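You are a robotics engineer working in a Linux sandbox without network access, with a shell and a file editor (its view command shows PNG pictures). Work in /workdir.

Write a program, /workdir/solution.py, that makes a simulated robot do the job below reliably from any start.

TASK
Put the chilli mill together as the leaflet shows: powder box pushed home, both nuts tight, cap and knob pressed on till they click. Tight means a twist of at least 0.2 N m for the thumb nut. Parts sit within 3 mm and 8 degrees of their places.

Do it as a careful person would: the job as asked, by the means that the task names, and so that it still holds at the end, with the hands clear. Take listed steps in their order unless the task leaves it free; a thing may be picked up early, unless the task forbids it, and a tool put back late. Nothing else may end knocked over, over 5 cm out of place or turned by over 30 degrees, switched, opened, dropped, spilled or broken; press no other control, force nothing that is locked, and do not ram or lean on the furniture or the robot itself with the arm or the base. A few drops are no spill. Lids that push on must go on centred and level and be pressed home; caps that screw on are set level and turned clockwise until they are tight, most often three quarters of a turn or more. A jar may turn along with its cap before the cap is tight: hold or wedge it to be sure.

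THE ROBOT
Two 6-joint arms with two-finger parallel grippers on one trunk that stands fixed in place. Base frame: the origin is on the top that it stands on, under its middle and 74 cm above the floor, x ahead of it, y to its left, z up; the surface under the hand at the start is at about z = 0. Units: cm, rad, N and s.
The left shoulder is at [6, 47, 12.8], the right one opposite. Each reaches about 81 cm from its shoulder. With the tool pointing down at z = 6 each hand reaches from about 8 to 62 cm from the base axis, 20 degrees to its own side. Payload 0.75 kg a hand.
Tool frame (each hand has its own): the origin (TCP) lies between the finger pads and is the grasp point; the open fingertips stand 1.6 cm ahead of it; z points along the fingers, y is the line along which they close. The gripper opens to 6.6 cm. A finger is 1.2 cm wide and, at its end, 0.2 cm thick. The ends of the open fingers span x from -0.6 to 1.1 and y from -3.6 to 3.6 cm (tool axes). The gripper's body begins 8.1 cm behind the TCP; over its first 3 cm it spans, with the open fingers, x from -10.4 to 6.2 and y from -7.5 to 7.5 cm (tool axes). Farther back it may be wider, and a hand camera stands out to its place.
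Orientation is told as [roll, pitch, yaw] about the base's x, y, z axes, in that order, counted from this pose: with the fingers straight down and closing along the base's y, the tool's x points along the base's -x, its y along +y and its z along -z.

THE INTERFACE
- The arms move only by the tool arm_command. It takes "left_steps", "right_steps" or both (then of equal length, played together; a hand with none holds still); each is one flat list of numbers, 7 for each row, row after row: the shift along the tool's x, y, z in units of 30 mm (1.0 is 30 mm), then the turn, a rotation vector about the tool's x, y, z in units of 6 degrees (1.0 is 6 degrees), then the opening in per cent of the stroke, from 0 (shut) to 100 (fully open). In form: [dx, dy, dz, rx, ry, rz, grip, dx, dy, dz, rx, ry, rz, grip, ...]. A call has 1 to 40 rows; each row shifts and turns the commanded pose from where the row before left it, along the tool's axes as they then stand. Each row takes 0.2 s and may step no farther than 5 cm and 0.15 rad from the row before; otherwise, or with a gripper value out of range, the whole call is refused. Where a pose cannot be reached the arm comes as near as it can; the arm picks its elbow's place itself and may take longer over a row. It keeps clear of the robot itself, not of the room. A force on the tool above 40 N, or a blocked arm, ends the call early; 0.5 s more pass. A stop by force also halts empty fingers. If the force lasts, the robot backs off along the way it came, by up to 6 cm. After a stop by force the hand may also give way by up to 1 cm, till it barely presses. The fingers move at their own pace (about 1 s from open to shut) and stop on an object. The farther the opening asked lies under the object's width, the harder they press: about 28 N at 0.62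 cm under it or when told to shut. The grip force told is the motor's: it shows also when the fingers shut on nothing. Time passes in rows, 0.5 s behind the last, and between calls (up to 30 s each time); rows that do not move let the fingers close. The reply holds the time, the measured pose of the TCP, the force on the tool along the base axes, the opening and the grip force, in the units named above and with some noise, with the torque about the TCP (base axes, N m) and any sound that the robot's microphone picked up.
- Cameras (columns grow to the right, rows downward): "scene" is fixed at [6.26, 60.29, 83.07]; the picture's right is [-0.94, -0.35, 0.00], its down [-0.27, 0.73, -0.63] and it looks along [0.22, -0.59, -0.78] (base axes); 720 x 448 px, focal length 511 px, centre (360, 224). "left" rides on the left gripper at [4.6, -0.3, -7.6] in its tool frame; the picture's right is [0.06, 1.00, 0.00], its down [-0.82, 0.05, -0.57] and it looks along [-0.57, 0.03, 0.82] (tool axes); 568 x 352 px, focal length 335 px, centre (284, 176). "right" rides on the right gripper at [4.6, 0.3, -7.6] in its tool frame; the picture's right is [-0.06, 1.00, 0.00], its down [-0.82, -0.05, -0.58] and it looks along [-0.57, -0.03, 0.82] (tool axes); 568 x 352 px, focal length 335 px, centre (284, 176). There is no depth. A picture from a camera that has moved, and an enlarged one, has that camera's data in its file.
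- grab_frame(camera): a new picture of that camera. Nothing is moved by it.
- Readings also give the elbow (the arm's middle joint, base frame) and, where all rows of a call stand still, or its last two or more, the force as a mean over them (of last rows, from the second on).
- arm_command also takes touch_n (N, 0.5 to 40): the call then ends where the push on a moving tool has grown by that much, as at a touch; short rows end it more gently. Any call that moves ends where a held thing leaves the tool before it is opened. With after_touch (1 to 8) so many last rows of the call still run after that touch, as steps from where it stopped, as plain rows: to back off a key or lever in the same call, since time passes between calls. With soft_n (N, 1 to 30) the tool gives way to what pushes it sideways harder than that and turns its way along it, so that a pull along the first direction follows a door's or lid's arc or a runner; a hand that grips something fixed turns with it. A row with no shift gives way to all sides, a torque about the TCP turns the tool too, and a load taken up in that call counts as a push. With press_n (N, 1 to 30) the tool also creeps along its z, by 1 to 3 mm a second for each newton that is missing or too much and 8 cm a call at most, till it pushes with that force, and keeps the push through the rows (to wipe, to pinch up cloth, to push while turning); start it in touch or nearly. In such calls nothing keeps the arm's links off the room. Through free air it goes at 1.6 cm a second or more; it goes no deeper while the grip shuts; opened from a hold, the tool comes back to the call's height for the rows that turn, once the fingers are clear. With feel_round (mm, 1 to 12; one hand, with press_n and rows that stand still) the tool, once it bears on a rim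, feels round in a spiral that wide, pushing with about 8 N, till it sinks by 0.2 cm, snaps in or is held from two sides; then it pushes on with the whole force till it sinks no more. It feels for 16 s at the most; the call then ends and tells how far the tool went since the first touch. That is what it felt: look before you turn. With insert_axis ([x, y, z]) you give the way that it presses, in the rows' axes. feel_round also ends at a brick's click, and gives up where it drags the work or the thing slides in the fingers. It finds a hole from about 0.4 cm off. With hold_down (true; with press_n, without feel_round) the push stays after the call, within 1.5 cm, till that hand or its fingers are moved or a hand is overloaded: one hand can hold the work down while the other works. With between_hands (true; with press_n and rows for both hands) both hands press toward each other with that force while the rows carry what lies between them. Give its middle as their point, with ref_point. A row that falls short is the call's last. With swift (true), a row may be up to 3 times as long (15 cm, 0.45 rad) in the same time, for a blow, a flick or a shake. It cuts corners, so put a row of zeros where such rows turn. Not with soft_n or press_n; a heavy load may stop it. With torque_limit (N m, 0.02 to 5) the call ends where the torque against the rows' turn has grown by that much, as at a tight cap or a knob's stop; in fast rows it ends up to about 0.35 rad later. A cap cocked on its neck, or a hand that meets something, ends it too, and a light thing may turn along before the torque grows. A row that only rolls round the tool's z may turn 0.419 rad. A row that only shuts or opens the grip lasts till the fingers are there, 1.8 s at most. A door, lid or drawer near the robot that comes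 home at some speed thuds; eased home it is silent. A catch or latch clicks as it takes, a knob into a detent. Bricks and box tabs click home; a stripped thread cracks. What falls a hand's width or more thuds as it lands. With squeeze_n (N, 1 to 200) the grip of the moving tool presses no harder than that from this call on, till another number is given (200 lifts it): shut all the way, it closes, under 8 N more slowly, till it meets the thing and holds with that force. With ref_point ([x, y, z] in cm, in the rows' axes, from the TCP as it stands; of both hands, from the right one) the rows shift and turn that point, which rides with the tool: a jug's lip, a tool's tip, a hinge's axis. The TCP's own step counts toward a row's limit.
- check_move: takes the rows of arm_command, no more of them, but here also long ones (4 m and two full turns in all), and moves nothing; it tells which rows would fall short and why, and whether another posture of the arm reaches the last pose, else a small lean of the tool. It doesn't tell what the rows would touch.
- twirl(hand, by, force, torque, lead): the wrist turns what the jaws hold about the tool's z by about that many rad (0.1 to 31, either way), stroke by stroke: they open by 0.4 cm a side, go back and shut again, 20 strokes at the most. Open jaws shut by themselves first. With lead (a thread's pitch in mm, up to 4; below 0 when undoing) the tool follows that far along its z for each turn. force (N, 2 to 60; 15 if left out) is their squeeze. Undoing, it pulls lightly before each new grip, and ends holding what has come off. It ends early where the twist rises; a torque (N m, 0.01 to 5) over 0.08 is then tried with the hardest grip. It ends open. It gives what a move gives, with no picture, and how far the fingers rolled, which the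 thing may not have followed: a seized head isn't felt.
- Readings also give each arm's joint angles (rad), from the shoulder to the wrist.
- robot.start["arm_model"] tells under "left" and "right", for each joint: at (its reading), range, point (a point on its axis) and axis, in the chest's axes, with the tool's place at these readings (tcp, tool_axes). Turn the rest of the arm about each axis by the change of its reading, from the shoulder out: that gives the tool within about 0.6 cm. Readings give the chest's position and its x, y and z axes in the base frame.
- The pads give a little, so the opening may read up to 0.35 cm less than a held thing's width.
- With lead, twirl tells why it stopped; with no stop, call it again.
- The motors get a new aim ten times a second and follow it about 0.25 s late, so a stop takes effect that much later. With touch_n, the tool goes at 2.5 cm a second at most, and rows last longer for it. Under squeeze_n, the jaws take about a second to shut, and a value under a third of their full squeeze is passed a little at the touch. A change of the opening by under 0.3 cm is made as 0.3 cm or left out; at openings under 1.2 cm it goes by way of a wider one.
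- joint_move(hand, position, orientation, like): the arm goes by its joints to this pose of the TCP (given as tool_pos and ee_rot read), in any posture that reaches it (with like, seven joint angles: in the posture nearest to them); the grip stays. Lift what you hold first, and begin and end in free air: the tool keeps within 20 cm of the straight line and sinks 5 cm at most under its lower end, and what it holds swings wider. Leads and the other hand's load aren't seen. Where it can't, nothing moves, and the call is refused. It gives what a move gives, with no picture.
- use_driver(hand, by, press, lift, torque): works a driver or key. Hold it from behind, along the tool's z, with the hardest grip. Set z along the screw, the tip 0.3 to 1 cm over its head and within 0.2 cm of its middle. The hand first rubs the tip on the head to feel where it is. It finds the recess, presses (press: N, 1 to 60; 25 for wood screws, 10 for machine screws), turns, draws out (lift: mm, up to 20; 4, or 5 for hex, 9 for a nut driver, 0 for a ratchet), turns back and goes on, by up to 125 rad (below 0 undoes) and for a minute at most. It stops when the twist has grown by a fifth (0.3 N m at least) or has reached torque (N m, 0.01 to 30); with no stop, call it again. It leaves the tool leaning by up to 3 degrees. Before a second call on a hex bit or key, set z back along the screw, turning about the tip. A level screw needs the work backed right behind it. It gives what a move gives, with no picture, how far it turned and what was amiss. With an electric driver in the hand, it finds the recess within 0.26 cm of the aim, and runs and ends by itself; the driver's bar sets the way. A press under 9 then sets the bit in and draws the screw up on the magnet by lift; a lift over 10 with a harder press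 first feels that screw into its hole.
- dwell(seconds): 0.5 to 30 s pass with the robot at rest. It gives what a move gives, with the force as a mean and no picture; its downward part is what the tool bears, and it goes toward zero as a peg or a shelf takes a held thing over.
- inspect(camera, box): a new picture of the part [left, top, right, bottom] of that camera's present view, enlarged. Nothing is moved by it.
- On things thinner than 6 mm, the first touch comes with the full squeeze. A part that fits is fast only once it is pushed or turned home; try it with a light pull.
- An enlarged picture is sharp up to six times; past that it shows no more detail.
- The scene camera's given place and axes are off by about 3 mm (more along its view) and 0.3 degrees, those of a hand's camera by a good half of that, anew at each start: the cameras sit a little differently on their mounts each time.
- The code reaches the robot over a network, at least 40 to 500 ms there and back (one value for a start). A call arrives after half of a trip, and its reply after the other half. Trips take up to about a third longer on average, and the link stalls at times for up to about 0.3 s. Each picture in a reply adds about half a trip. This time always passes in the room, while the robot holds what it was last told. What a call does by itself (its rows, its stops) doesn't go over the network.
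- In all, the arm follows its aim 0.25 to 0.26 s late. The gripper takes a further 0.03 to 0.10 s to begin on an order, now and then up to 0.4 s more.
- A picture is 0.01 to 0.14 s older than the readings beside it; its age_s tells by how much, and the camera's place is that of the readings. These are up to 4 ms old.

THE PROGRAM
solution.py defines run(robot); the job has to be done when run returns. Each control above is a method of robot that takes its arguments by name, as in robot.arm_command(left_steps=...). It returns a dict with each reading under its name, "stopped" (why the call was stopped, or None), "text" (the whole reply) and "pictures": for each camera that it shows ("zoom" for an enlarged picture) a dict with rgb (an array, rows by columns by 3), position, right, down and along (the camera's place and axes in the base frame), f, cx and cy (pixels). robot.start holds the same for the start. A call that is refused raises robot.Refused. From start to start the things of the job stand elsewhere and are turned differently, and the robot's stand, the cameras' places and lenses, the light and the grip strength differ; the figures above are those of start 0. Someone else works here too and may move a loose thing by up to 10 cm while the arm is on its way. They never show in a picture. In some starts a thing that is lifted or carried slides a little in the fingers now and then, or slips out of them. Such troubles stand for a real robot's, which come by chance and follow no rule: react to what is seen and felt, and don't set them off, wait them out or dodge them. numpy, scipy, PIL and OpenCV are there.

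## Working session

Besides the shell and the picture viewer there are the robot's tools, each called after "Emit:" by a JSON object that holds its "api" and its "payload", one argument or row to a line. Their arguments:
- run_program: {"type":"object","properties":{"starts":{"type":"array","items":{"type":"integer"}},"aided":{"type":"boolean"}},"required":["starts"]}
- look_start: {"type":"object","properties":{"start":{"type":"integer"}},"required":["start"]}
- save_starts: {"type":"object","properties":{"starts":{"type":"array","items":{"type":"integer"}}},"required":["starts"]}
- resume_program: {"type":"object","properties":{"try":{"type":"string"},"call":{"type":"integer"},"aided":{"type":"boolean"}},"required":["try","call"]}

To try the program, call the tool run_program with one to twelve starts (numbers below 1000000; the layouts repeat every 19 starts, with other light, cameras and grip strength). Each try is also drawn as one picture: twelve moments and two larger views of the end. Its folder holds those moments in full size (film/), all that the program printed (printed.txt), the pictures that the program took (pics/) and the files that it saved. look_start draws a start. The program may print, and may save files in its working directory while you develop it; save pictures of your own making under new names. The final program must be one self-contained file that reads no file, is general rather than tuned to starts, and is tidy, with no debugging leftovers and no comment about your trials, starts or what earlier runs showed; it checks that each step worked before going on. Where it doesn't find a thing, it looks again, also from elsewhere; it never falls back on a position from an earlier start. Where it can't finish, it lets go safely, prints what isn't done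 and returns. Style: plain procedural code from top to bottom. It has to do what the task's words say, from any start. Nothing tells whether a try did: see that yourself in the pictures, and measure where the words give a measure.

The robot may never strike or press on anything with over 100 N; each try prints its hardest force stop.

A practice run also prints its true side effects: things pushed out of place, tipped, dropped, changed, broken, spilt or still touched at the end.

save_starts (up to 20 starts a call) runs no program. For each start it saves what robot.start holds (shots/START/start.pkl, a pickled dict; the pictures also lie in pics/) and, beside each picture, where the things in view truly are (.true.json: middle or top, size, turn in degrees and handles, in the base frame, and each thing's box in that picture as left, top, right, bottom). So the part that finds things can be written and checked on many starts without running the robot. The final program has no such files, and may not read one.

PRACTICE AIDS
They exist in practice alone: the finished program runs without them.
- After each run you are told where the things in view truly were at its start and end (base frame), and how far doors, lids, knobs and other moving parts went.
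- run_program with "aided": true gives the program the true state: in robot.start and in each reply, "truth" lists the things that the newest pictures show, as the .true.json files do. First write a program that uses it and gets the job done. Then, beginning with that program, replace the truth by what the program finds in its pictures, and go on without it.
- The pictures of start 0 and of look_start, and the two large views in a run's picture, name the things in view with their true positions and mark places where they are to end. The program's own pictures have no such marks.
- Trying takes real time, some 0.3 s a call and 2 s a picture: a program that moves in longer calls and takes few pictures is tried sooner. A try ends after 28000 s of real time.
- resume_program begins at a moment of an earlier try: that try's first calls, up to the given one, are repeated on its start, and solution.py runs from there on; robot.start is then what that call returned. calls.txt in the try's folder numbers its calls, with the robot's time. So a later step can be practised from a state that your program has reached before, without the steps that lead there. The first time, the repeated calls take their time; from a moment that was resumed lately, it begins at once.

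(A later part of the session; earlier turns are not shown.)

```bash
cd /workdir && cat src/40_arms.py src/50_calib.py
```

```text
# ---------------------------------------------------------------- the arms

HANDS = ("left", "right")
JOINTS = [0, 1, 3, 4, 5, 6]
STROKE = 6.6                                # widest opening of the fingers
FINGERTIP = 1.75                            # how far the fingertips stand ahead of the TCP
WRIST, REACH = 20.0, 59.7                   # from the wrist to the TCP; from the shoulder to the wrist, kept off straight
FINGERS_DOWN = np.diag([-1.0, 1.0, -1.0])
FRICTION = np.array([2.0, 17.0, 6.0, 3.5, 5.0, 2.5]) / 1000     # how far each joint trails its aim, in rad
FINE = np.array([0.7, 0, 0, 0, 0, 0])                           # how much of that a small correction allows for
RUBBING = np.array([0.8, 0, 0, 0.8, 0.8, 0.8])                  # and a rub, in which the arm keeps bearing down

state = {}


class Trouble(Exception):
    """A step did not work."""


def other(hand):
    return "left" if hand == "right" else "right"


def set_up(robot):
    state.clear()
    state.update(robot=robot, reading=robot.start, fitted={}, things={}, arms={}, clicks=0)
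    chest = np.array(robot.start["chest position"])
    for hand in HANDS:
        model = robot.start["arm_model"][hand]
        points = np.array(model["point"])[JOINTS] + chest
        state["arms"][hand] = {
            "zero": np.array(model["at"])[JOINTS], "range": np.array(model["range"])[JOINTS], "points": points,
            "axes": unit(np.array(model["axis"])[JOINTS]), "shoulder": points[1],
            "tool": frame(np.array(model["tcp"]) + chest, square_up(np.array(model["tool_axes"]).T)),
            "lag": np.zeros(6), "opening": STROKE, "held": None,
            "white": np.zeros(3)}
    take_reading(robot.start)
    start_calibration()


def take_reading(reply):
    state["reading"] = reply
    state["clicks"] += sum(line.startswith("heard") and ("snap" in line or "click" in line) for line in reply["text"].split("\n"))
    for hand, arm in state["arms"].items():
        axes = Rotation.from_euler("xyz", reply[hand + "_ee_rot"]).as_matrix() @ FINGERS_DOWN
        arm["joints"] = solve(hand, frame(reply[hand + "_tool_pos"], axes), np.array(reply[hand + "_joint angles"])[JOINTS])
        arm["width"] = reply[hand + "_width"]
    return reply


def forward(hand, joints):
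    """The tool's pose at these joint angles, and the twist that each joint gives it."""
    arm = state["arms"][hand]
    pose, axes, points = np.eye(4), [], []
    for axis, point, spin in zip(arm["axes"], arm["points"], turn(arm["axes"] * (joints - arm["zero"])[:, None])):
        axes.append(pose[:3, :3] @ axis)
        points.append(carry(pose, point))
        pose = pose @ frame(point - spin @ point, spin)
    pose = pose @ arm["tool"]
    return pose, np.vstack([np.cross(axes, pose[:3, 3] - np.array(points)).T, np.transpose(axes)])


def solve(hand, goal, joints):
    """The joint angles near the given ones that bring the tool to the goal."""
    joints = np.array(joints, float)
    for _ in range(40):
        pose, motion = forward(hand, joints)
        miss = twist_between(pose, goal)
        if np.abs(miss).max() < 1e-4:
            break
        step = np.linalg.solve(motion.T @ motion + 1e-5 * np.eye(6), motion.T @ miss)
        joints += step * min(1.0, 0.35 / np.abs(step).max())
    return joints


def bearing_from(hand, point):
    away = np.asarray(point)[:2] - state["arms"][hand]["shoulder"][:2]
    return np.arctan2(away[1], away[0])


def stretch(hand, pose):
    return np.linalg.norm(carry(pose, (0, 0, -WRIST)) - state["arms"][hand]["shoulder"])


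def posture(hand, goal):
    """The elbow-up joint angles for a pose, or None where it is out of comfortable reach."""
    arm = state["arms"][hand]
    if not 17 < stretch(hand, goal) < REACH:
        return None
    seed = np.array([arm["axes"][0, 2] * bearing_from(hand, carry(goal, (0, 0, -WRIST))), 0.0, 1.6, 0.0, 1.4, 0.0])
    pose, motion = forward(hand, seed)
    seed[5] = turn_of(goal[:3, :3] @ pose[:3, :3].T) @ motion[3:, 5]
    joints = solve(hand, goal, seed)
    joints[5] = wrap(joints[5])
    inside = np.all((joints > arm["range"][:, 0] + 0.12) & (joints < arm["range"][:, 1] - 0.12))
    reached = np.abs(twist_between(forward(hand, joints)[0], goal)).max() < 0.01
    return joints if inside and reached and abs(joints[3]) < 1.5 and joints[4] > 0.25 else None


def hand_pose(point, yaw, lean=0.0):
    """A tool pose whose camera looks toward `yaw`, with the fingers leaning that way from straight down."""
    return frame(point, turn(yaw * UP) @ turn([0, -lean, 0]) @ FINGERS_DOWN)


def facing(pose):
    return np.arctan2(-pose[0, 1], pose[1, 1])


def tool(hand):
    """Where the tool truly is, as far as it is known."""
    return forward(hand, state["arms"][hand]["joints"] + joint_offsets(hand))[0]


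def joints_for(hand, goal, near):
    """The joint readings at which the tool is truly at the goal."""
    offsets = joint_offsets(hand)
    return solve(hand, goal, near + offsets) - offsets


def play(hand, path, opening=None, rest=0, allow=1.0, **options):
    """Take the arm through a list of joint readings, aiming past each by what friction holds back."""
    arm = state["arms"][hand]
    arm["opening"] = arm["opening"] if opening is None else opening
    grip = float(np.clip(100 * arm["opening"] / STROKE, 0, 100))
    began, lag = arm["joints"], arm["lag"]
    here, last, rows = forward(hand, began + lag)[0], began, []
    for joints in path:
        moving = np.abs(joints - last) > 0.0008
        lag = lag + moving * allow * (np.sign(joints - last) * FRICTION - lag)
        last = np.where(moving, joints, last)
        there = forward(hand, joints + lag)[0]
        shift, spin = np.split(twist_between(np.eye(4), inverse(here) @ there), 2)
        count = int(max(np.linalg.norm(shift) / 4.9, np.linalg.norm(spin) / 0.148)) + 1
        for index in range(count):
            part = turn(-spin * index / count) @ shift / count
            rows.append([*(part / 3), *(np.degrees(spin) / count / 6), grip])
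        here = there
    rows += [[0, 0, 0, 0, 0, 0, grip]] * rest
    for first in range(0, len(rows), 40):
        steps = [float(value) for row in rows[first:first + 40] for value in row]
        reply = take_reading(state["robot"].arm_command(**{hand + "_steps": steps}, **options))
        if reply["stopped"]:
            break
    if reply["stopped"] or "press_n" in options or "soft_n" in options:
        arm["lag"] = np.zeros(6)
    else:
        trailing = np.clip(last + lag - arm["joints"], -FRICTION, FRICTION)
        arm["lag"] = np.where(np.abs(arm["joints"] - began) > 0.03, lag, trailing)
    return reply


def ease(length, step):
    """Shares of a way that starts and ends gently, with no step much over `step`."""
    count = int(length / step) + 1
    if count < 3:
        return np.arange(1, count + 1) / count
    speeds = np.r_[0.4, 0.8, np.ones(count - 2), 0.7, 0.3]
    return np.cumsum(speeds) / speeds.sum()


def follow(hand, poses, **options):
    path = [state["arms"][hand]["joints"]]
    for pose in poses:
        path.append(joints_for(hand, pose, path[-1]))
    return play(hand, path[1:], **options)


def line(start, goal, step=2.5):
    twist = twist_between(start, goal)
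    length = max(np.linalg.norm(twist[:3]), 28 * np.linalg.norm(twist[3:]))
    return [twisted(start, share * twist) for share in ease(length, step)]


def slide(hand, goal, step=2.5, **options):
    """Move the tool straight to the goal."""
    return follow(hand, line(tool(hand), goal, step), **options)


def nudge(hand, poses, point, allow=FINE, give=0.015, **options):
    """Small, exact moves. The shoulder sticks when it turns back, so the tool tilts about `point` instead, up to `give`."""
    arm = state["arms"][hand]
    path = np.array([joints_for(hand, pose, arm["joints"]) for pose in poses])
    moves = path[:, 1] - arm["joints"][1]
    if np.any(np.sign(moves) * arm["lag"][1] < FRICTION[1] / 2):
        pose, motion = forward(hand, arm["joints"] + joint_offsets(hand))
        axis = heading(bearing_from(hand, pose[:3, 3]) + np.pi / 2)
        tilting = np.linalg.solve(motion, np.r_[np.cross(pose[:3, :3] @ point, axis), axis])
        if np.abs(moves).max() < give * abs(tilting[1]):
            path -= np.outer(moves, tilting / tilting[1])
        else:
            allow = 1.0
    return play(hand, path, allow=allow, **options)


def creep(hand, goal, point=(0, 0, 0), way=-UP, gaps=(1.0, 0.6, 0.3, 0.0), within=0.05, give=0.015, beyond=np.inf):
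    """Close in on the goal along `way` in short steps, each of which takes out what a point of the tool lies aside.

    The tool goes back only if it has come more than `beyond` past the goal, and gives up where it is held back.
    Tells how far it has ended short of the goal."""
    held_back = 0.0
    for step in range(len(gaps) + 4):
        now = tool(hand)
        miss = carry(goal, point) - carry(now, point)
        aside, spin = miss - (miss @ way) * way, twist_between(now, goal)[3:]
        if step >= len(gaps) and np.linalg.norm(aside) < within and -beyond < miss @ way < 0.12:
            break
        ahead = miss @ way if miss @ way < -beyond else max(miss @ way - gaps[min(step, len(gaps) - 1)], 0.0)
        spin = spin * np.clip(1 - 0.006 / (np.linalg.norm(spin) + 1e-9), 0, 1)
        axes = turn(spin) @ now[:3, :3]
        nudge(hand, [frame(carry(now, point) + aside + ahead * way - axes @ point, axes)], point, give=give)
        held_back += ahead - (carry(tool(hand), point) - carry(now, point)) @ way
        if held_back > 1.3:
            break
    return (carry(goal, point) - carry(tool(hand), point)) @ way


def travel(hand, goal, level, opening=None, step=3.6):
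    """Rise to `level`, swing round the shoulder to above the goal, and come down on it."""
    arm = state["arms"][hand]
    start, end = tool(hand), posture(hand, goal)
    if end is None:
        raise Trouble("the %s arm cannot reach where it has to go" % hand)
    begin = arm["joints"] + joint_offsets(hand)
    bearings = [bearing_from(hand, pose[:3, 3]) for pose in (start, goal)]
    radii = [np.linalg.norm((pose[:3, 3] - arm["shoulder"])[:2]) for pose in (start, goal)]
    heights = [max(level, pose[2, 3]) for pose in (start, goal)]
    way = np.hypot((bearings[1] - bearings[0]) * np.mean(radii), radii[1] - radii[0])
    spin = np.abs(end - begin)[3:].max() + abs(end[0] - begin[0])
    poses = []
    for share in np.linspace(0, 1, int(max(way / 2, spin / 0.08)) + 2):
        point = arm["shoulder"] + np.interp(share, [0, 1], radii) * heading(np.interp(share, [0, 1], bearings))
        point[2] = np.interp(share, [0, 1], heights)
        poses.append(within_reach(hand, frame(point, forward(hand, begin + share * (end - begin))[0][:3, :3])))
    poses = [start] + poses + [goal]
    twists = [twist_between(a, b) for a, b in zip(poses, poses[1:])]
    marks = np.r_[0, np.cumsum([max(np.linalg.norm(t[:3]), 28 * np.linalg.norm(t[3:])) + 1e-6 for t in twists])]
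    path = []
    for mark in ease(marks[-1], step) * marks[-1]:
        index = min(np.searchsorted(marks, mark), len(twists)) - 1
        path.append(twisted(poses[index], twists[index] * (mark - marks[index]) / (marks[index + 1] - marks[index])))
    reply = follow(hand, path, opening=opening)
    if reply["stopped"]:
        raise Trouble("the %s arm was stopped on its way: %s" % (hand, reply["stopped"]))


def set_fingers(hand, opening, **options):
    play(hand, [], opening=opening, rest=1, **options)
    return state["arms"][hand]["width"]


def roll(hand, angle, opening, **options):
    """Set the fingers, then turn the last joint alone; clockwise seen from behind the tool."""
    arm = state["arms"][hand]
    arm["opening"], grip, count = opening, 100 * opening / STROKE, int(abs(angle) / 0.4) + 1
    steps = [0, 0, 0, 0, 0, 0, grip] + [0, 0, 0, 0, 0, float(np.degrees(angle) / count / 6), grip] * count
    reply = take_reading(state["robot"].arm_command(**{hand + "_steps": steps}, **options))
    if reply["stopped"]:
        arm["lag"] = np.zeros(6)
    return reply


def within_reach(hand, pose):
    """The pose, leaned toward the shoulder about the fingertips as far as it has to be, and then drawn in."""
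    outward, tips = heading(bearing_from(hand, pose[:3, 3])), carry(pose, FINGERTIP * UP)
    lean = frame(tips, turn(0.01 * np.cross(outward, UP))) @ frame(-tips)
    for step in range(200):
        if stretch(hand, pose) < REACH - 0.3:
            break
        pose = lean @ pose if step < 20 else shifted(pose, -0.3 * outward)
    return pose


def relax(hand):
    """Give way to whatever pushes on the tool."""
    play(hand, [], rest=5, soft_n=1)


def let_go(hand, opening, away):
    """Open the fingers without a jerk and draw the hand off."""
    relax(hand)
    set_fingers(hand, opening)
    state["arms"][hand]["held"] = None
    slide(hand, within_reach(hand, shifted(tool(hand), away)), step=2.0)


# ---------------------------------------------------------------- calibration

# The readings are off by an offset in each joint and in each hand camera's mount. A Kalman filter learns these,
# together with the mill's place (x, y, yaw), from every picture in which the mill is fitted.
SLOTS = {"left": 0, "right": 12, "mill": 24}


def start_calibration():
    arm = [0.02, 0.015, 0.015, 0.035, 0.035, 0.055] + [0.18] * 3 + [0.004] * 3
    state["mean"] = np.zeros(27)
    state["doubt"] = np.diag(np.array(arm * 2 + [10.0, 10.0, 1.0]) ** 2)


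def joint_offsets(hand):
    return state["mean"][SLOTS[hand]:][:6]


def mill_place():
    x, y, yaw = state["mean"][SLOTS["mill"]:]
    return frame((x, y, 0), yaw=yaw)


def set_mill_place(pose, shift, angle):
    span = slice(SLOTS["mill"], None)
    state["mean"][span] = pose[0, 3], pose[1, 3], yaw_of(pose)
    state["doubt"][span, :] = state["doubt"][:, span] = 0
    state["doubt"][span, span] = np.diag([shift, shift, angle]) ** 2


def camera_in_tool(view):
    return twisted(view["mount"], state["mean"][SLOTS[view["hand"]] + 6:][:6])


def aim_view(view):
    """Set the view's camera by the present calibration; tells how it moves with the calibration's numbers."""
    hand = view["hand"]
    pose, motion = forward(hand, view["joints"] + joint_offsets(hand))
    view.update(tool=pose, camera=pose @ camera_in_tool(view))
    rows = np.zeros((6, len(state["mean"])))
    rows[:, SLOTS[hand]:][:, :6] = lever(view["camera"][:3, 3] - pose[:3, 3]) @ motion
    rows[:, SLOTS[hand] + 6:][:, :6] = np.kron(np.eye(2), pose[:3, :3])
    return rows


def seeming_motion(view):
    """How the mill's seeming pose in the view depends on the calibration, and the doubt that is left beyond that."""
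    reach = lever(mill_place()[:3, 3] - view["camera"][:3, 3])
    rows = -reach @ aim_view(view)
    rows[:, SLOTS["mill"]:] = np.eye(6)[:, [0, 1, 5]]
    return rows, reach @ spread(0.08, 0.004) @ reach.T


def learn(view, found):
    """Fold one fitted pose of the mill into the calibration, and tell that pose anew."""
    in_camera = inverse(view["camera"]) @ found["pose"]
    before = state["mean"].copy()
    for _ in range(3):
        rows, noise = seeming_motion(view)
        miss = twist_between(mill_place(), view["camera"] @ in_camera) + rows @ (state["mean"] - before)
        gain = state["doubt"] @ rows.T @ np.linalg.inv(rows @ state["doubt"] @ rows.T + noise + 2 * found["doubt"])
        state["mean"] = before + gain @ miss
    state["doubt"] = state["doubt"] - gain @ rows @ state["doubt"]
    state["doubt"] = (state["doubt"] + state["doubt"].T) / 2
    aim_view(view)
    return view["camera"] @ in_camera


def look(hand, at=None, zoom=1.0):
    """A new view from a hand's camera, enlarged round the point `at` if asked."""
    if zoom > 1:
        whole = state["arms"][hand]["whole view"]
        whole["camera"] = tool(hand) @ camera_in_tool(whole)
        half = whole["centre"] / zoom
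        middle = np.clip(project(whole, at), half, 2 * whole["centre"] - half)
        box = [float(value) for value in np.r_[middle - half, middle + half]]
        return hand_view(hand, state["robot"].inspect(camera=hand, box=box)["pictures"]["zoom"])
    return hand_view(hand, state["robot"].grab_frame(camera=hand)["pictures"][hand])


def hand_view(hand, picture):
    """A hand camera's picture prepared for fitting, with the fingers blanked out."""
    arm = state["arms"][hand]
    told = frame(picture["position"], square_up(np.stack([picture[key] for key in ("right", "down", "along")], 1)))
    view = make_view(picture, told)
    read = forward(hand, arm["joints"])[0]
    arm.setdefault("whole view", {"hand": hand, "mount": inverse(read) @ told, "f": view["f"], "centre": view["centre"]})
    mount = arm["whole view"]["mount"]

    # The picture's place is newer than the last reading, but differs from it by a steady shift that is learned here.
    rows = np.hstack([read[:3, :3], np.eye(3)])
    arm["sums"] = arm.get("sums", 0) + rows.T @ np.c_[rows, told[:3, 3] - read[:3, 3]]
    place, shift = np.split(np.linalg.solve(arm["sums"][:, :6] + np.diag([0, 0, 0, 0.1, 0.1, 0.1]), arm["sums"][:, 6]), 2)
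    arm["joints"] = solve(hand, shifted(told, -shift) @ inverse(frame(place, mount[:3, :3])), arm["joints"])

    view.update(hand=hand, mount=mount, joints=arm["joints"], white=arm["white"])
    aim_view(view)
    for side in (-1, 1):
        edge = side * (arm["width"] / 2 - 0.15)
        outline = [(1.15, edge, 1.55), (-0.25, edge, 1.5), (-1.6, edge, -4.8), (-1.6, edge + 12 * side, -4.8),
                   (-0.5, edge + 12 * side, 0.4)]
        cv2.fillPoly(view["covered"], [project(view, carry(view["tool"], outline)).round().astype(np.int32)], 1)
    return view
```

```bash
cd /workdir && cat src/60_finding.py src/65_mill.py
```

```text
# ---------------------------------------------------------------- finding things

SIDE = {"left": 1, "right": -1}
HIGH = 24.0                                 # at this height the empty fingers clear everything on the table

# How each thing is sought: the height of its foot, the yaws to try, and the least rating that counts as found.
SOUGHT = {
    "mill": (0.0, np.arange(18) * np.pi / 18, 1.1),
    "tray": (0.0, np.radians(np.arange(-12, 13, 4)), 1.3),
    "box": (TRAY_FLOOR, np.arange(24) * np.pi / 12, 1.0),
    "stand": (TRAY_FLOOR + 0.4, np.arange(6) * np.pi / 12, 1.6),
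    "ring": (TRAY_FLOOR, [0], 1.0),
    "hopper": (TRAY_FLOOR, [0], 1.0),
    "bar": (1.2, np.arange(18) * np.pi / 18, 1.35),
    "nut": (TRAY_FLOOR, [0], 1.4),
    "spacer": (TRAY_FLOOR, [0], 1.0),
    "crank": (0.9, np.arange(24) * np.pi / 12, 1.1),
    "cap": (TRAY_FLOOR, [0], 0.5),
    "knob": (TRAY_FLOOR, [0], 1.8),
}


def kind_of(name):
    return name.split()[-1]


def on_bench(points):
    """Where loose things may lie: within reach, and short of the leaflet with its pictures of them."""
    x, y = points[..., 0], np.abs(points[..., 1])
    return (x > 4) & (y < 60) & (x < np.where(y > 24, 60, 50))


def clear_of_mill(points):
    return on_bench(points) & (np.abs(carry(inverse(mill_place()), points)[..., :2]) > (7.5, 6.5)).any(-1)


def park(hand):
    travel(hand, hand_pose((20, SIDE[hand] * 33, 27), 0.0), HIGH, opening=STROKE)


def make_room(hand):
    if np.linalg.norm(tool(hand)[:2, 3] - mill_place()[:2, 3]) < 24:
        park(hand)


def lookout(hand, x, y):
    """Look down on the table round a point, from high up."""
    pose = hand_pose((x - 12, y, 30), 0.0)
    while posture(hand, pose) is None:
        shoulder = state["arms"][hand]["shoulder"]
        away = np.linalg.norm(pose[:2, 3] - shoulder[:2])
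        pose = shifted(pose, np.sign(30 - away) * heading(bearing_from(hand, pose[:3, 3])))
        pose = hand_pose(pose[:3, 3], np.arctan2(y - pose[1, 3], x - pose[0, 3]))
    travel(hand, pose, HIGH, opening=STROKE)
    return look(hand)


def learn_white(view):
    """Take the camera's colour cast from the tray that fills most of this view."""
    pixels = np.argwhere(view["covered"][::4, ::4] == 0)[:, ::-1] * 4
    spots = on_level(view, pixels, TRAY_FLOOR)
    column, row = pixels[(spots[:, 0] < 45) & (np.abs(np.abs(spots[:, 1]) - 28) < 17)].T
    tones = view["tones"][row, column]
    view["white"] = np.median(tones[tones[:, 0] > np.percentile(tones[:, 0], 90) - 0.35], axis=0)
    state["arms"][view["hand"]]["white"] = view["white"]


def rating(view, kind, found, others=()):
    shape = SHAPES[kind]
    return (likeness(view, shape, found["pose"], others) + found["share"]) * paint_share(view, shape, PAINTS[kind], found["pose"])


def pose_doubt(kind, shift, height, tilt=None):
    tilt = tilt or {"crank": 0.18, "bar": 0.03}.get(kind, 0.012)
    return spread((shift, shift, height), (tilt, tilt, 0.1 if len(SOUGHT[kind][1]) > 1 else 0.001))


def spot(view, kind, allowed=clear_of_mill, height=0.3, tilt=None):
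    """The pose of the best thing of this kind in the view, or None."""
    level, yaws, best = SOUGHT[kind]
    pose = None
    for guess in scan(view, SHAPES[kind], PAINTS[kind], frame(level * UP), yaws, allowed, 4):
        found = fit([view], SHAPES[kind], guess, pose_doubt(kind, 0.4 + height / 2, height, tilt))
        if rating(view, kind, found) > best:
            best, pose = rating(view, kind, found), found["pose"]
    return pose


def hand_shape(width):
    steps = ((0.9, 0.8, -0.5, 1.5), (1.3, 2.2, -3.0, -0.5), (1.8, 4.0, -8.1, -3.0))
    return [block((-10.4, -7.5, -16), (6.2, 7.5, -8.1), BLACK)] + [
        block((-wide, side * width / 2, back), (wide + 0.2, side * (width / 2 + thick), front), BLACK)
        for wide, thick, back, front in steps for side in (-1, 1)]


def built(but=None):
    """The mill with the parts that are on it, as one shape."""
    return SHAPES["mill"] + [solid for name, seat in state["fitted"].items() if name != but
                             for solid in placed(SHAPES[kind_of(name)], seat)]


def in_the_way(view, but=None):
    """What may hide something in this view: the other hand, and the parts that are held."""
    hand = other(view["hand"])
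    solids = [(hand_shape(state["arms"][hand]["width"]), tool(hand))]
    for holder, arm in state["arms"].items():
        if arm["held"] and arm["held"]["name"] != but:
            solids.append((SHAPES[kind_of(arm["held"]["name"])], tool(holder) @ arm["held"]["pose"]))
    return solids


def fit_mill(view, slack=0.0):
    """Fit the mill near where it is taken to be; tells too how far off that is, in standard deviations."""
    rows, noise = seeming_motion(view)
    doubt = rows @ state["doubt"] @ rows.T + 2 * noise
    found = fit([view], built(), mill_place(), doubt + spread((slack, slack, 0), (0, 0, slack / 10)), in_the_way)
    miss = twist_between(mill_place(), found["pose"])
    return dict(found, surprise=np.sqrt(miss @ np.linalg.solve(doubt + 2 * found["doubt"], miss)))


def sight_mill(view, learning=True):
    """The mill's pose as this view shows it, or None. It is sought farther off if it isn't where it was."""
    known = mill_place()
    for slack in (0.4, 1.8, None):
        if slack is None:
            pose = spot(view, "mill", on_bench, 1.0, 0.04)
            if pose is None:
                return None
            set_mill_place(pose @ frame(yaw=np.pi * (abs(wrap(yaw_of(pose) - yaw_of(known))) > np.pi / 2)), 1.0, 0.05)
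        found = fit_mill(view, slack or 0.4)
        if found["share"] > (0.5 if found["surprise"] > 3 else 0.42) and found["count"] > 20:
            if found["surprise"] > 3:
                set_mill_place(mill_place(), 0.7 + (slack or 0), 0.1)
            return learn(view, found) if learning or found["surprise"] > 3 else found["pose"]
    set_mill_place(known, 1.0, 0.05)
    return None


def view_mill(hand, yaw):
    """Look at the mill with the camera facing about that way; tells the view and the mill's pose in it."""
    centre = mill_place()[:3, 3]
    inward = -heading(bearing_from(hand, centre))
    for lean, back, nearer in [(lean, back, nearer) for nearer in range(0, 16, 3) for lean, back in ((0, 7), (0.25, 11), (0.45, 16))]:
        pose = hand_pose(centre + (24 - 6 * lean) * UP - back * heading(yaw) + nearer * inward, yaw, lean)
        if posture(hand, pose) is not None and pose[0, 3] > 9:
            travel(hand, pose, HIGH)
            view = look(hand)
            return view, sight_mill(view)
    return None, None


def label_shows(view, mill):
    """Whether the face at the mill's -y bears the light label; None if the view doesn't show that face."""
    across, up = np.meshgrid(np.linspace(-1, 1, 16), np.linspace(0, 1, 4))
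    lightness = []
    for x, z, percentile in ((3.2 * across, 5.6 + up, 70), (4.2 * np.sign(across) + 1.8 * across, 3 + 3 * up, 50)):
        points = carry(mill, np.dstack([x, 0 * x + FACE_Y, z]).reshape(-1, 3))
        pixels = project(view, points)
        seen = in_sight(view, pixels)
        if unit(points.mean(0) - view["camera"][:3, 3]) @ mill[:3, 1] < 0.3 or seen.mean() < 0.35:
            return None
        lightness.append(np.percentile(sample(view["tones"], pixels[None, seen])[0, :, 0], percentile))
    return bool(lightness[0] - lightness[1] > 0.47)


def study_mill(hand):
    """Find the mill, calibrate this hand on it from several sides, and tell its front from its back if they show."""
    for x, y in ((32, 3 * SIDE[hand]), (36, -6 * SIDE[hand]), (22, 0), (32, 12 * SIDE[hand]), (44, 0)):
        if sight_mill(lookout(hand, x, y)) is not None:
            break
    else:
        raise Trouble("the mill was not found")
    toward = bearing_from(hand, mill_place()[:3, 3]) + 0.5 * SIDE[hand]
    square = toward + np.clip(wrap(yaw_of(mill_place()) + np.pi / 2 - toward, np.pi), -1.0, 1.0)
    for yaw in (square, square + (0.9 if square < toward else -0.9)):
        view, mill = view_mill(hand, yaw)
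        for half_turn in (0, np.pi) if mill is not None else ():
            label = label_shows(view, mill @ frame(yaw=half_turn))
            if label is not None and "front known" not in state:
                state["mean"][-1] += half_turn + np.pi * (not label)
                state["front known"] = True


def study_tray(hand):
    """Find the hand's tray and keep a view that is centred on it."""
    for x, y in ((33, mill_place()[1, 3] + 29 * SIDE[hand]), (33, 22 * SIDE[hand]), (33, 36 * SIDE[hand])):
        view = lookout(hand, x, y)
        tray = spot(view, "tray", lambda points: SIDE[hand] * points[:, 1] > 8)
        if tray is not None:
            state["things"][hand + " tray"] = tray
            return
    raise Trouble("the %s tray was not found" % hand)


def survey():
    for hand in HANDS:
        hand_view(hand, state["robot"].start["pictures"][hand])
    set_mill_place(frame((32, 0, 0)), 0.1, 0.01)
    for hand in HANDS[::-1]:
        learn_white(lookout(hand, 32, 32 * SIDE[hand]))
    for hand in HANDS:
        study_mill(hand)
        study_tray(hand)
    if "front known" not in state:
        raise Trouble("the mill's front was not told from its back")


def watch(hand, point, yaw, distance, leans=(0.0, 0.2, 0.4, 0.6)):
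    """Aim the hand's camera at a point from that far off, facing `yaw`, with the first lean that is within reach."""
    for lean in leans:
        pose = hand_pose(point, yaw, lean) @ frame((0.47 * distance - 4.6, 0, 7.6 - 0.88 * distance))
        if posture(hand, pose) is not None:
            travel(hand, pose, HIGH, opening=STROKE)
            return True
    return False


def search_for(hand, kind):
    """Look over the hand's side of the table for a part, first round its tray; tells the view and the part's pose."""
    x, y = state["things"][hand + " tray"][:2, 3]
    for dx, dy in ((1, 0), (8, -9), (8, 9), (-9, -9), (-9, 9), (16, 0), (0, -20), (0, 20), (-16, 0)):
        view = lookout(hand, x + dx, np.clip(y + dy * SIDE[hand], -52, 52))
        pose = spot(view, kind)
        if pose is not None:
            return view, pose
    raise Trouble("the %s was not found" % kind)


# ---------------------------------------------------------------- bringing the mill within reach of both hands

WORK_YAWS = np.radians([170, 175, 180, 185])        # the front faces the left arm and the posts stand abreast of the right one


def room_for_mill(mill):
    """The least gap between the mill's foot and a tray."""
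    along = np.linspace(-1, 1, 15)
    outline = np.vstack([np.c_[7.5 * along, 0 * along + 6.5 * side, 0 * along] for side in (-1, 1)])
    return min((np.abs(carry(inverse(state["things"][hand + " tray"]) @ mill, outline)[:, :2]) - (14, 15.5)).max(1).min()
               for hand in HANDS)


def work_stretch(mill):
    """The longest stretch that either arm needs to hold a part over the mill."""
    spots = (("left", (0, 0, 20.0)), ("right", (0, 0, 22.5)), ("right", (POST_X, 0, 19.3)), ("right", (-POST_X, 0, 19.3)))
    return max(stretch(hand, frame(carry(mill, point), FINGERS_DOWN)) for hand, point in spots)


def workplace():
    return min((frame((x, y, 0), yaw=yaw) for x in np.arange(18, 21.1, 1.0) for y in np.arange(-7, 7, 0.25) for yaw in WORK_YAWS),
               key=lambda mill: work_stretch(mill) + 0.35 * abs(mill[0, 3] - 19) + 5 * max(0, 1.0 - room_for_mill(mill)))


def legs(mill, goal):
    """The mill's way to the goal in short legs. It turns midway between the trays, where it has room."""
    middle = np.mean([state["things"][hand + " tray"][1, 3] for hand in HANDS])
    poses = []
    while len(poses) < 30:
        spin = wrap(yaw_of(goal) - yaw_of(mill))
        shift = (goal[:3, 3] if abs(spin) < 0.35 else np.array([22.0, middle, 0])) - mill[:3, 3]
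        if abs(spin) < 0.1 and np.all(np.abs(shift[:2]) < (1.0, 0.6)):
            break
        mill = frame(mill[:3, 3] + np.clip(shift, (-2.5, -1.5, 0), (2.5, 1.5, 0)), yaw=yaw_of(mill) + np.clip(spin, -0.28, 0.28))
        poses.append(mill)
    return poses


def legs_within_reach(hand, grip, poses):
    """How many of the mill's poses the hand can follow in this grip, and the longest stretch among them."""
    last, longest = None, 0.0
    for count, mill in enumerate(poses):
        joints = posture(hand, mill @ grip)
        if joints is None or abs(joints[5]) > 2.6 or last is not None and abs(joints[5] - last[5]) > 1:
            return count, -longest
        last, longest = joints, max(longest, stretch(hand, mill @ grip))
    return len(poses), -longest


def take_mill(goal):
    """Pinch the top plate between its outer edge and its hole, with the hand that can take it farthest."""
    way = [mill_place()] + legs(mill_place(), goal)
    grips = [(hand, hand_pose((0, side * 3.95, 8.7), yaw) @ frame((-0.2, 0, 0)))
             for hand in HANDS for side in (-1, 1) for yaw in (0, np.pi)]
    hand, grip = max(grips, key=lambda choice: legs_within_reach(*choice, way))
    if legs_within_reach(hand, grip, way)[0] < 2:
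        raise Trouble("the mill is out of reach")
    make_room(other(hand))
    travel(hand, within_reach(hand, shifted(mill_place() @ grip, 10 * UP)), HIGH - 3, opening=STROKE)
    mill = sight_mill(look(hand))
    if mill is None or np.linalg.norm(mill[:2, 3] - way[0][:2, 3]) > 1.5:
        return None
    slide(hand, shifted(mill @ grip, 3.5 * UP), opening=5.2)
    mill = sight_mill(look(hand))
    if mill is None:
        return None
    creep(hand, shifted(mill @ grip, 1.6 * UP), gaps=(0.8, 0.0), within=0.1)
    slide(hand, mill @ grip, step=0.5, allow=0, touch_n=8)
    if 3.2 < set_fingers(hand, 0, squeeze_n=200) < 5.0:
        return hand
    let_go(hand, 5.2, 10 * UP)
    return None


def drag_mill(hand, goal):
    """Lead the pinched mill leg by leg, looking after each, for as long as the hand can follow."""
    height = tool(hand)[2, 3]
    for _ in range(24):
        mill, start = mill_place(), tool(hand)
        way = legs(mill, goal)
        grip = inverse(mill) @ start
        if not way or legs_within_reach(hand, grip, [mill, way[0]])[0] < 2:
            return
        reply = follow(hand, line(start, shifted(way[0] @ grip, 0.3 * (height - start[2, 3]) * UP), 1.0), rest=1)
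        set_mill_place(tool(hand) @ inverse(grip), 0.7, 0.07)
        mill = sight_mill(look(hand), learning=False)
        if mill is None:
            return
        set_mill_place(mill, 0.7, 0.07)
        if reply["stopped"] or state["arms"][hand]["width"] < 3.0:
            return


def place_mill():
    goal = workplace()
    for _ in range(7):
        miss = twist_between(mill_place(), goal)
        near = abs(miss[0]) < 1.6 and abs(miss[1]) < 1.2 and abs(miss[5]) < 0.14
        if near and work_stretch(mill_place()) < REACH - 0.5 or not legs(mill_place(), goal):
            return
        hand = take_mill(goal)
        if hand:
            drag_mill(hand, goal)
            let_go(hand, 5.2, 10 * UP)
            set_mill_place(mill_place(), 0.7, 0.07)
        if not hand or sight_mill(look(hand)) is None:
            hand = min(HANDS, key=lambda hand: np.linalg.norm(tool(hand)[:2, 3] - mill_place()[:2, 3]))
            study_mill(hand)
    raise Trouble("the mill could not be brought within reach of both hands")
```

```bash
cd /workdir && cat src/70_taking.py src/75_fitting.py
```

```text
# ---------------------------------------------------------------- taking parts

ALL_ROUND = np.arange(16) * np.pi / 8
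ACROSS = (0.0, np.pi)                       # facing along the posts, square to the view of the hand that watches
PAD = frame((-0.2, 0, 0))                   # the pads' middle lies a little to the side of the TCP


def upright_grips(height, yaws=ALL_ROUND):
    return [hand_pose((0, 0, height), yaw) @ PAD for yaw in yaws]


# For each part: the hand that fits it, the tool's possible poses on it, its width there, the ways that the tool
# may face at the mill, and the height over its seat at which it is brought in.
PARTS = {
    "box": {"hand": "left", "grips": [hand_pose((-1.9 * np.cos(yaw), -3.7, 3.0), yaw) for yaw in ACROSS], "width": 1.0},
    "spindle": {"hand": "left", "grips": upright_grips(9.6, ALL_ROUND[::4]), "width": 0.9, "facings": ACROSS, "over": 4.2},
    "ring": {"hand": "left", "grips": [hand_pose((0, 0, 2.6), yaw, 0.7) @ frame((-0.1, 0, -0.1)) for yaw in ALL_ROUND],
             "width": 4.2, "facings": (np.pi / 2,), "over": 13.3},
    "hopper": {"hand": "left", "width": 0.25, "facings": (0.0,), "over": 12.3,
               "grips": [frame(yaw=yaw) @ frame((0, -4.15, 4.8), turn([0.27, 0, 0]) @ FINGERS_DOWN) @ PAD for yaw in ALL_ROUND]},
    "bar": {"hand": "right", "grips": upright_grips(1.1, ACROSS), "width": 2.4, "facings": ACROSS, "over": 6.7},
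    "nut": {"hand": "right", "grips": [hand_pose((0, 0, 1.9), yaw) for yaw in ALL_ROUND], "width": 2.6,
            "facings": ACROSS, "over": 2.8},
    "spacer": {"hand": "right", "grips": upright_grips(1.9), "width": 1.9, "facings": ACROSS, "over": 6.0},
    "crank": {"hand": "right", "grips": upright_grips(2.2, ACROSS), "width": 2.0, "facings": ACROSS, "over": 4.0},
    "cap": {"hand": "right", "grips": upright_grips(2.05), "width": 1.8, "facings": ACROSS, "over": 2.5},
    "knob": {"hand": "right", "grips": upright_grips(3.2), "width": 2.65, "facings": ACROSS, "over": 4.0},
}


def along(pose, distance):
    return pose @ frame((0, 0, distance))


def held_pose(hand):
    return tool(hand) @ state["arms"][hand]["held"]["pose"]


def tool_for(hand, pose):
    """Where the tool has to be for the held part to have this pose."""
    return pose @ inverse(state["arms"][hand]["held"]["pose"])


def sought_as(name):
    return "stand" if name == "spindle" else kind_of(name)


def strain(hand, poses):
    """How awkward it is for the arm to take up these poses."""
    cost = 0.0
    for pose in poses:
        joints = posture(hand, pose)
        if joints is None:
            return np.inf
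        cost += max(0, stretch(hand, pose) - 54) ** 2 / 10 + 0.3 * joints[3] ** 2 + 0.1 * joints[5] ** 2
    return cost


def surface(shape, pose):
    return carry(pose, np.vstack([edges_of(solid, eye, 0.6)[0] for solid in shape for eye in ((90, 0, 0), (0, 90, 0))]))


def neighbours(hand, name, view, pose):
    """Points on what stands round a part: the mill, the tray's rim and the other loose parts in the view."""
    points = [surface(built(), mill_place()), surface(SHAPES["tray"], state["things"][hand + " tray"])]
    points[1][:, 2] = np.where(points[1][:, 2] > points[1][:, 2].mean(), TRAY_RIM, 0.0)
    loose = {sought_as(part) for part in SEATS if part not in state["fitted"] and part != name
             and PARTS[kind_of(part)]["hand"] == hand}
    for kind in sorted(loose):
        near = spot(view, kind, lambda spots: np.abs(np.linalg.norm((spots - pose[:3, 3])[:, :2], axis=1) - 9) < 7)
        if near is not None:
            points.append(surface(SHAPES[kind], near))
    return np.vstack(points)


def crowding(pose, opening, points):
    """How badly the hand at this pose comes too near the points."""
    points = carry(inverse(pose), points)
    gap = min(np.maximum(solid["corners"].min(0) - points, points - solid["corners"].max(0)).max(1).min()
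              for solid in hand_shape(opening))
    return 10 * max(0, 1.0 - gap) ** 2


def seat_of(name):
    """A part's place in the mill's frame. The knob's follows the crank, which droops a little."""
    if name == "knob" and "crank" in state["fitted"]:
        return frame(carry(state["fitted"]["crank"], (PIN_X, 0, 2.7)) - 2.0 * UP)
    return SEATS[name]


def seats_for(name, grip):
    """The turns of the part's seat at which the tool, in this grip, faces as it may."""
    facings = PARTS[kind_of(name)].get("facings")
    return [frame(seat_of(name)[:3, 3], yaw=yaw - facing(grip)) for yaw in facings] if facings else [seat_of(name)]


def awkwardness(hand, pose, width, points, failed):
    """The cost of gripping at this pose of the tool: for the arm, for what stands near, and if the like has failed."""
    return (strain(hand, [pose, shifted(pose, 3 * UP)]) + crowding(pose, width + 1.6, points)
            + crowding(along(pose, -3.5), STROKE, points)
            + sum(4.0 for tried in failed if np.linalg.norm(twist_between(tried, pose)[3:]) < 0.6))


def best_grip(hand, name, pose, points, failed):
    """The grip and the turn of the seat that suit the arm best, both where the part lies and at the mill, and their cost."""
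    part, choices = PARTS[kind_of(name)], []
    for grip in part["grips"]:
        here = awkwardness(hand, pose @ grip, part["width"], points, failed)
        for seat in seats_for(name, grip):
            there = mill_place() @ seat @ grip
            choices.append((here + strain(hand, [there, shifted(there, part.get("over", 2) * UP)]), grip, seat, here))
    cost, grip, seat, here = min(choices, key=lambda choice: choice[0])
    return grip, seat, here if cost < np.inf else cost


def seen_at(view, kind, guess, shift, height, tilt=None):
    """The part's pose if the view shows it near the guess, else None."""
    found = fit([view], SHAPES[kind], guess, pose_doubt(kind, shift, height, tilt))
    return found["pose"] if rating(view, kind, found) > 0.8 * SOUGHT[kind][2] else None


def holds(hand, width):
    return -0.4 < state["arms"][hand]["width"] - width < 0.25


def grasp(hand, name, pose, grip, width):
    """Close in on a part by sight and shut the fingers on it where it is that wide; tells whether it is in the hand."""
    kind, opening = sought_as(name), width + 1.6
    travel(hand, within_reach(hand, along(pose @ grip, -7)), HIGH - 4, opening=STROKE)
    pose = seen_at(look(hand), kind, pose, 0.6, 0.3)
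    if pose is None:
        return None
    slide(hand, within_reach(hand, along(pose @ grip, -3.5)))
    pose = seen_at(look(hand), kind, pose, 0.25, 0.25)
    if pose is None:
        return None
    set_fingers(hand, opening)
    if creep(hand, pose @ grip, way=(pose @ grip)[:3, 2], gaps=(2.2, 1.3, 0.6, 0.25, 0.0), beyond=0.2) < 0.4:
        set_fingers(hand, 0, squeeze_n=200)
    if holds(hand, width):
        state["arms"][hand]["held"] = {"name": name, "pose": inverse(grip), "width": width, "from": pose}
        slide(hand, within_reach(hand, shifted(tool(hand), 3.5 * UP)), step=0.9)
        if holds(hand, width):
            return True
    let_go(hand, opening, -5 * tool(hand)[:3, 2])
    return False


def glint_on_hub(view, pose):
    """How much lighter than the rest the lightest part of the crank's hub is: much, where the pin is taken for it."""
    x, y = np.meshgrid(*[np.linspace(-0.7, 0.7, 12)] * 2)
    lightness = sample(view["tones"], project(view, carry(pose, np.dstack([x, y, 0 * x + 1.55]))))[..., 0]
    return np.percentile(lightness, 92) - np.percentile(lightness, 40)


def study_crank(hand, rough):
    """The crank's pose by a closer look, or None: it may lie aslant, and from afar its two ends look alike."""
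    centre = np.array([PIN_X / 2, 0, 0.7])
    middle = carry(rough, centre)
    lookout(hand, *middle[:2])
    view, best, pose = look(hand, middle, 3.0), 1.0, None
    for half_turn in (0, np.pi):
        for cant in (0.0, -0.4, 0.4):
            guess = frame(middle, yaw=yaw_of(rough) + half_turn) @ frame(axes=turn([cant, 0, 0])) @ frame(-centre)
            found = fit([view], SHAPES["crank"], guess, pose_doubt("crank", 0.6, 0.7))
            merit = rating(view, "crank", found) - glint_on_hub(view, found["pose"])
            if merit > best:
                best, pose = merit, found["pose"]
    return pose


def bare_places(hand, view):
    """Poses in which the crank would lie flat on the tray where the view shows nothing else, the barest first."""
    bare = cv2.blur(painted(view, PAINTS["tray"]).astype(np.float32), (5, 5)) > 0.8
    x, y = np.meshgrid(np.arange(-3.0, 9.6, 0.7), np.arange(-2.8, 2.9, 0.7))
    ground, tray, places = np.dstack([x, y, 0 * x]).reshape(-1, 3), state["things"][hand + " tray"], []
    for x, y in np.mgrid[-10:11:2, -12:13:2].reshape(2, -1).T:
        for yaw in ALL_ROUND[::2]:
            pose = frame((x, y, 0), yaw=yaw)
            if np.all(np.abs(carry(pose, ground)[:, :2]) < (13, 14.5)):
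                pose = frame((*carry(tray, (x, y, 0))[:2], TRAY_FLOOR), yaw=yaw_of(tray) + yaw)
                pixels = project(view, carry(pose, ground))
                column, row = pixels[in_sight(view, pixels)].astype(int).T
                places.append((1 - bare[row, column].sum() / len(ground), pose))
    return sorted(places, key=lambda place: place[0])[:80]


def lay_crank_flat(hand, view, pose, points, failed):
    """Lift the crank by its pin and lay it where the fingers have room at its hub."""
    grips = [frame((PIN_X, 0, 0)) @ grip for grip in upright_grips(3.05, ALL_ROUND[::2])]
    grip = min(grips, key=lambda grip: awkwardness(hand, pose @ grip, 0.7, points, failed) + 3 * abs(grip[1, 1]))
    if posture(hand, pose @ grip) is None:
        raise Trouble("the crank lies out of reach")

    def cost(share, place):
        return (60 * share + awkwardness(hand, place @ grip, 0.7, points, ()) + best_grip(hand, "crank", place, points, ())[2]
                + 0.3 * abs(wrap(yaw_of(place) - yaw_of(pose))) + 0.03 * np.linalg.norm(place[:3, 3] - pose[:3, 3]))

    place = min(bare_places(hand, view), key=lambda choice: cost(*choice))[1]
    outcome = grasp(hand, "crank", pose, grip, 0.7)
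    if outcome:
        travel(hand, shifted(place @ grip, 1.8 * UP), 9.0, step=2.2)
        creep(hand, place @ grip, gaps=(1.0, 0.5, 0.1), within=0.5)
        let_go(hand, 2.3, 5 * UP)
    failed[:] = [] if outcome else failed + [pose @ grip] * (outcome is False)


def take(hand, name):
    """Find a part and pick it up; tells its seat, turned to suit the grip."""
    failed, laid = [], 0
    for _ in range(8):
        view, pose = search_for(hand, sought_as(name))
        points = neighbours(hand, name, view, pose)
        pose = study_crank(hand, pose) if name == "crank" else pose
        if pose is None:
            continue
        grip, seat, cost = best_grip(hand, name, pose, points, failed)
        if name == "crank" and (cost > 1.5 + 3 * laid or tilt_of(pose) > 0.2):
            lay_crank_flat(hand, view, pose, points, failed)
            laid += 1
            continue
        if cost == np.inf:
            raise Trouble("the %s lies out of reach" % name)
        outcome = grasp(hand, name, pose, grip, PARTS[kind_of(name)]["width"])
        if outcome:
            return seat
        failed += [pose @ grip] * (outcome is False)
    raise Trouble("the %s could not be picked up" % name)


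# ---------------------------------------------------------------- bringing a held part to its seat

def watch_mill(hand, point):
    """Set this hand's camera on a point of the mill, from its own side, while the other hand works there."""
    make_room(other(hand))
    yaw = yaw_of(mill_place()) + SIDE[hand] * np.pi / 2
    leans = (0.3, 0.4, 0.5) if point[2] < 8 else (0.6, 0.5, 0.7, 0.4)
    if not any(watch(hand, carry(mill_place(), point), yaw + swing, 31, leans) for swing in (0, 0.3, -0.3)):
        raise Trouble("the %s hand cannot watch the mill" % hand)
    set_mill_place(mill_place(), 0.5, 0.03)
    if sight_mill(look(hand)) is None:
        raise Trouble("the mill is not to be seen")
    state["watcher"] = (hand, point)


def anchor(view):
    """Set the view's camera so that it shows the mill just where that is taken to be, if it shows enough of it."""
    found = fit_mill(view)
    if found["share"] < 0.4 or found["count"] < 25:
        return False
    view["camera"] = mill_place() @ inverse(found["pose"]) @ view["camera"]
    return True


def both_views(hand):
    """An enlarged view from the other hand, which watches, and this hand's own: those that show the mill."""
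    watched = look(other(hand), carry(mill_place(), state["watcher"][1]), 1.8)
    sight_mill(watched, learning=False)
    return [view for view in (watched, look(hand)) if anchor(view)]


def measure(views, name, guess, doubt):
    return fit(views, SHAPES[kind_of(name)], guess, doubt, lambda view: in_the_way(view, name) + [(built(name), mill_place())])


def grip_doubt(hand, slip):
    """The doubt of the held part's pose: a little all round, and `slip` in the plane of the finger pads."""
    motion = lever(held_pose(hand)[:3, 3] - tool(hand)[:3, 3]) @ np.kron(np.eye(2), tool(hand)[:3, :3])
    return spread(0.12, 0.006) + motion @ spread((slip, 0, slip), (slip / 8, slip / 4, slip / 12)) @ motion.T


def gauge(hand):
    """Measure how the held part lies toward the mill; tells whether it was seen in the hand."""
    held, views = state["arms"][hand]["held"], both_views(hand)
    firm, slipped = (measure(views, held["name"], held_pose(hand), grip_doubt(hand, slip)) for slip in (0.04, 0.4))
    found = slipped if slipped["share"] > firm["share"] + 0.08 else firm
    seen = holds(hand, held["width"]) and found["share"] > 0.38 and found["count"] > 11
    if seen:
        held["pose"] = inverse(tool(hand)) @ found["pose"]
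    return seen


def above(hand, seat, height):
    """The tool's pose that holds the part that high over its seat."""
    return tool_for(hand, shifted(mill_place() @ seat, height * UP))


def height_over(hand, seat):
    return held_pose(hand)[2, 3] - seat[2, 3]


def bring(hand, name, seat):
    """Carry the held part in from the hand's own side, to hang over its seat."""
    hover = above(hand, seat, PARTS[kind_of(name)]["over"])
    travel(hand, shifted(hover, -8 * SIDE[hand] * mill_place()[:3, 1]), hover[2, 3])
    slide(hand, hover, step=2.0)
    view = look(hand)
    found = fit_mill(view)
    if found["share"] > 0.55 and found["count"] > 25:
        learn(view, found)


def foot(hand):
    return state["arms"][hand]["held"]["pose"][:3, 3]


def sink(hand, seat, height, step=0.35, give=0.015):
    """Creep down till the held part is that high over its seat, keeping its foot over the seat."""
    count = max(1, int(np.ceil((height_over(hand, seat) - height) / step)))
    creep(hand, above(hand, seat, height), foot(hand), gaps=step * np.arange(count)[::-1], within=0.3, give=give)


def enter(hand, seat, mouth, wide=0.25, swing=0.0):
    """Lower the held part into a fit that begins `mouth` over its seat.

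    On the rim it is rubbed round lightly, in circles of up to `wide`, and turned to and fro by up to `swing`."""
    sink(hand, seat, mouth + 0.15, give=0.04)
    nudge(hand, [above(hand, seat, mouth - depth) for depth in (0.1, 0.4)], foot(hand), give=0.03, rest=1)
    for share in (0.0, 0.3, 0.55, 0.8, 1.0):
        height = height_over(hand, seat)
        if height < mouth - 0.22:
            return True
        ring = [shifted(seat, share * wide * heading(angle)) @ frame(yaw=share * swing * np.sin(angle))
                for angle in np.linspace(0, 2 * np.pi, 14 if share else 0)]
        poses = [above(hand, place, height - (0.1 if share else 0.25)) for place in ring + [seat]]
        nudge(hand, poses, foot(hand), RUBBING if share else FINE, 0.06, rest=1)
    return height_over(hand, seat) < mouth - 0.22


def lower(hand, seat, height):
    """Go straight down from where the fit has taken the part, till it is that high over its seat."""
    goal = shifted(tool(hand), (height - height_over(hand, seat)) * UP)
    nudge(hand, line(tool(hand), goal, 0.4), foot(hand))
    nudge(hand, [goal], foot(hand), give=0.03, rest=1)


def seated(hand, name, seat):
    """Look whether the part lies at its seat, and note where it is."""
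    found = measure(both_views(hand), name, mill_place() @ seat, spread(0.2, 0.025))
    pose = inverse(mill_place()) @ found["pose"]
    if found["share"] > 0.4 and np.linalg.norm(pose[:3, 3] - seat[:3, 3]) < 0.25 and tilt_of(pose) < 0.08:
        state["fitted"][name] = pose
    return name in state["fitted"]
```

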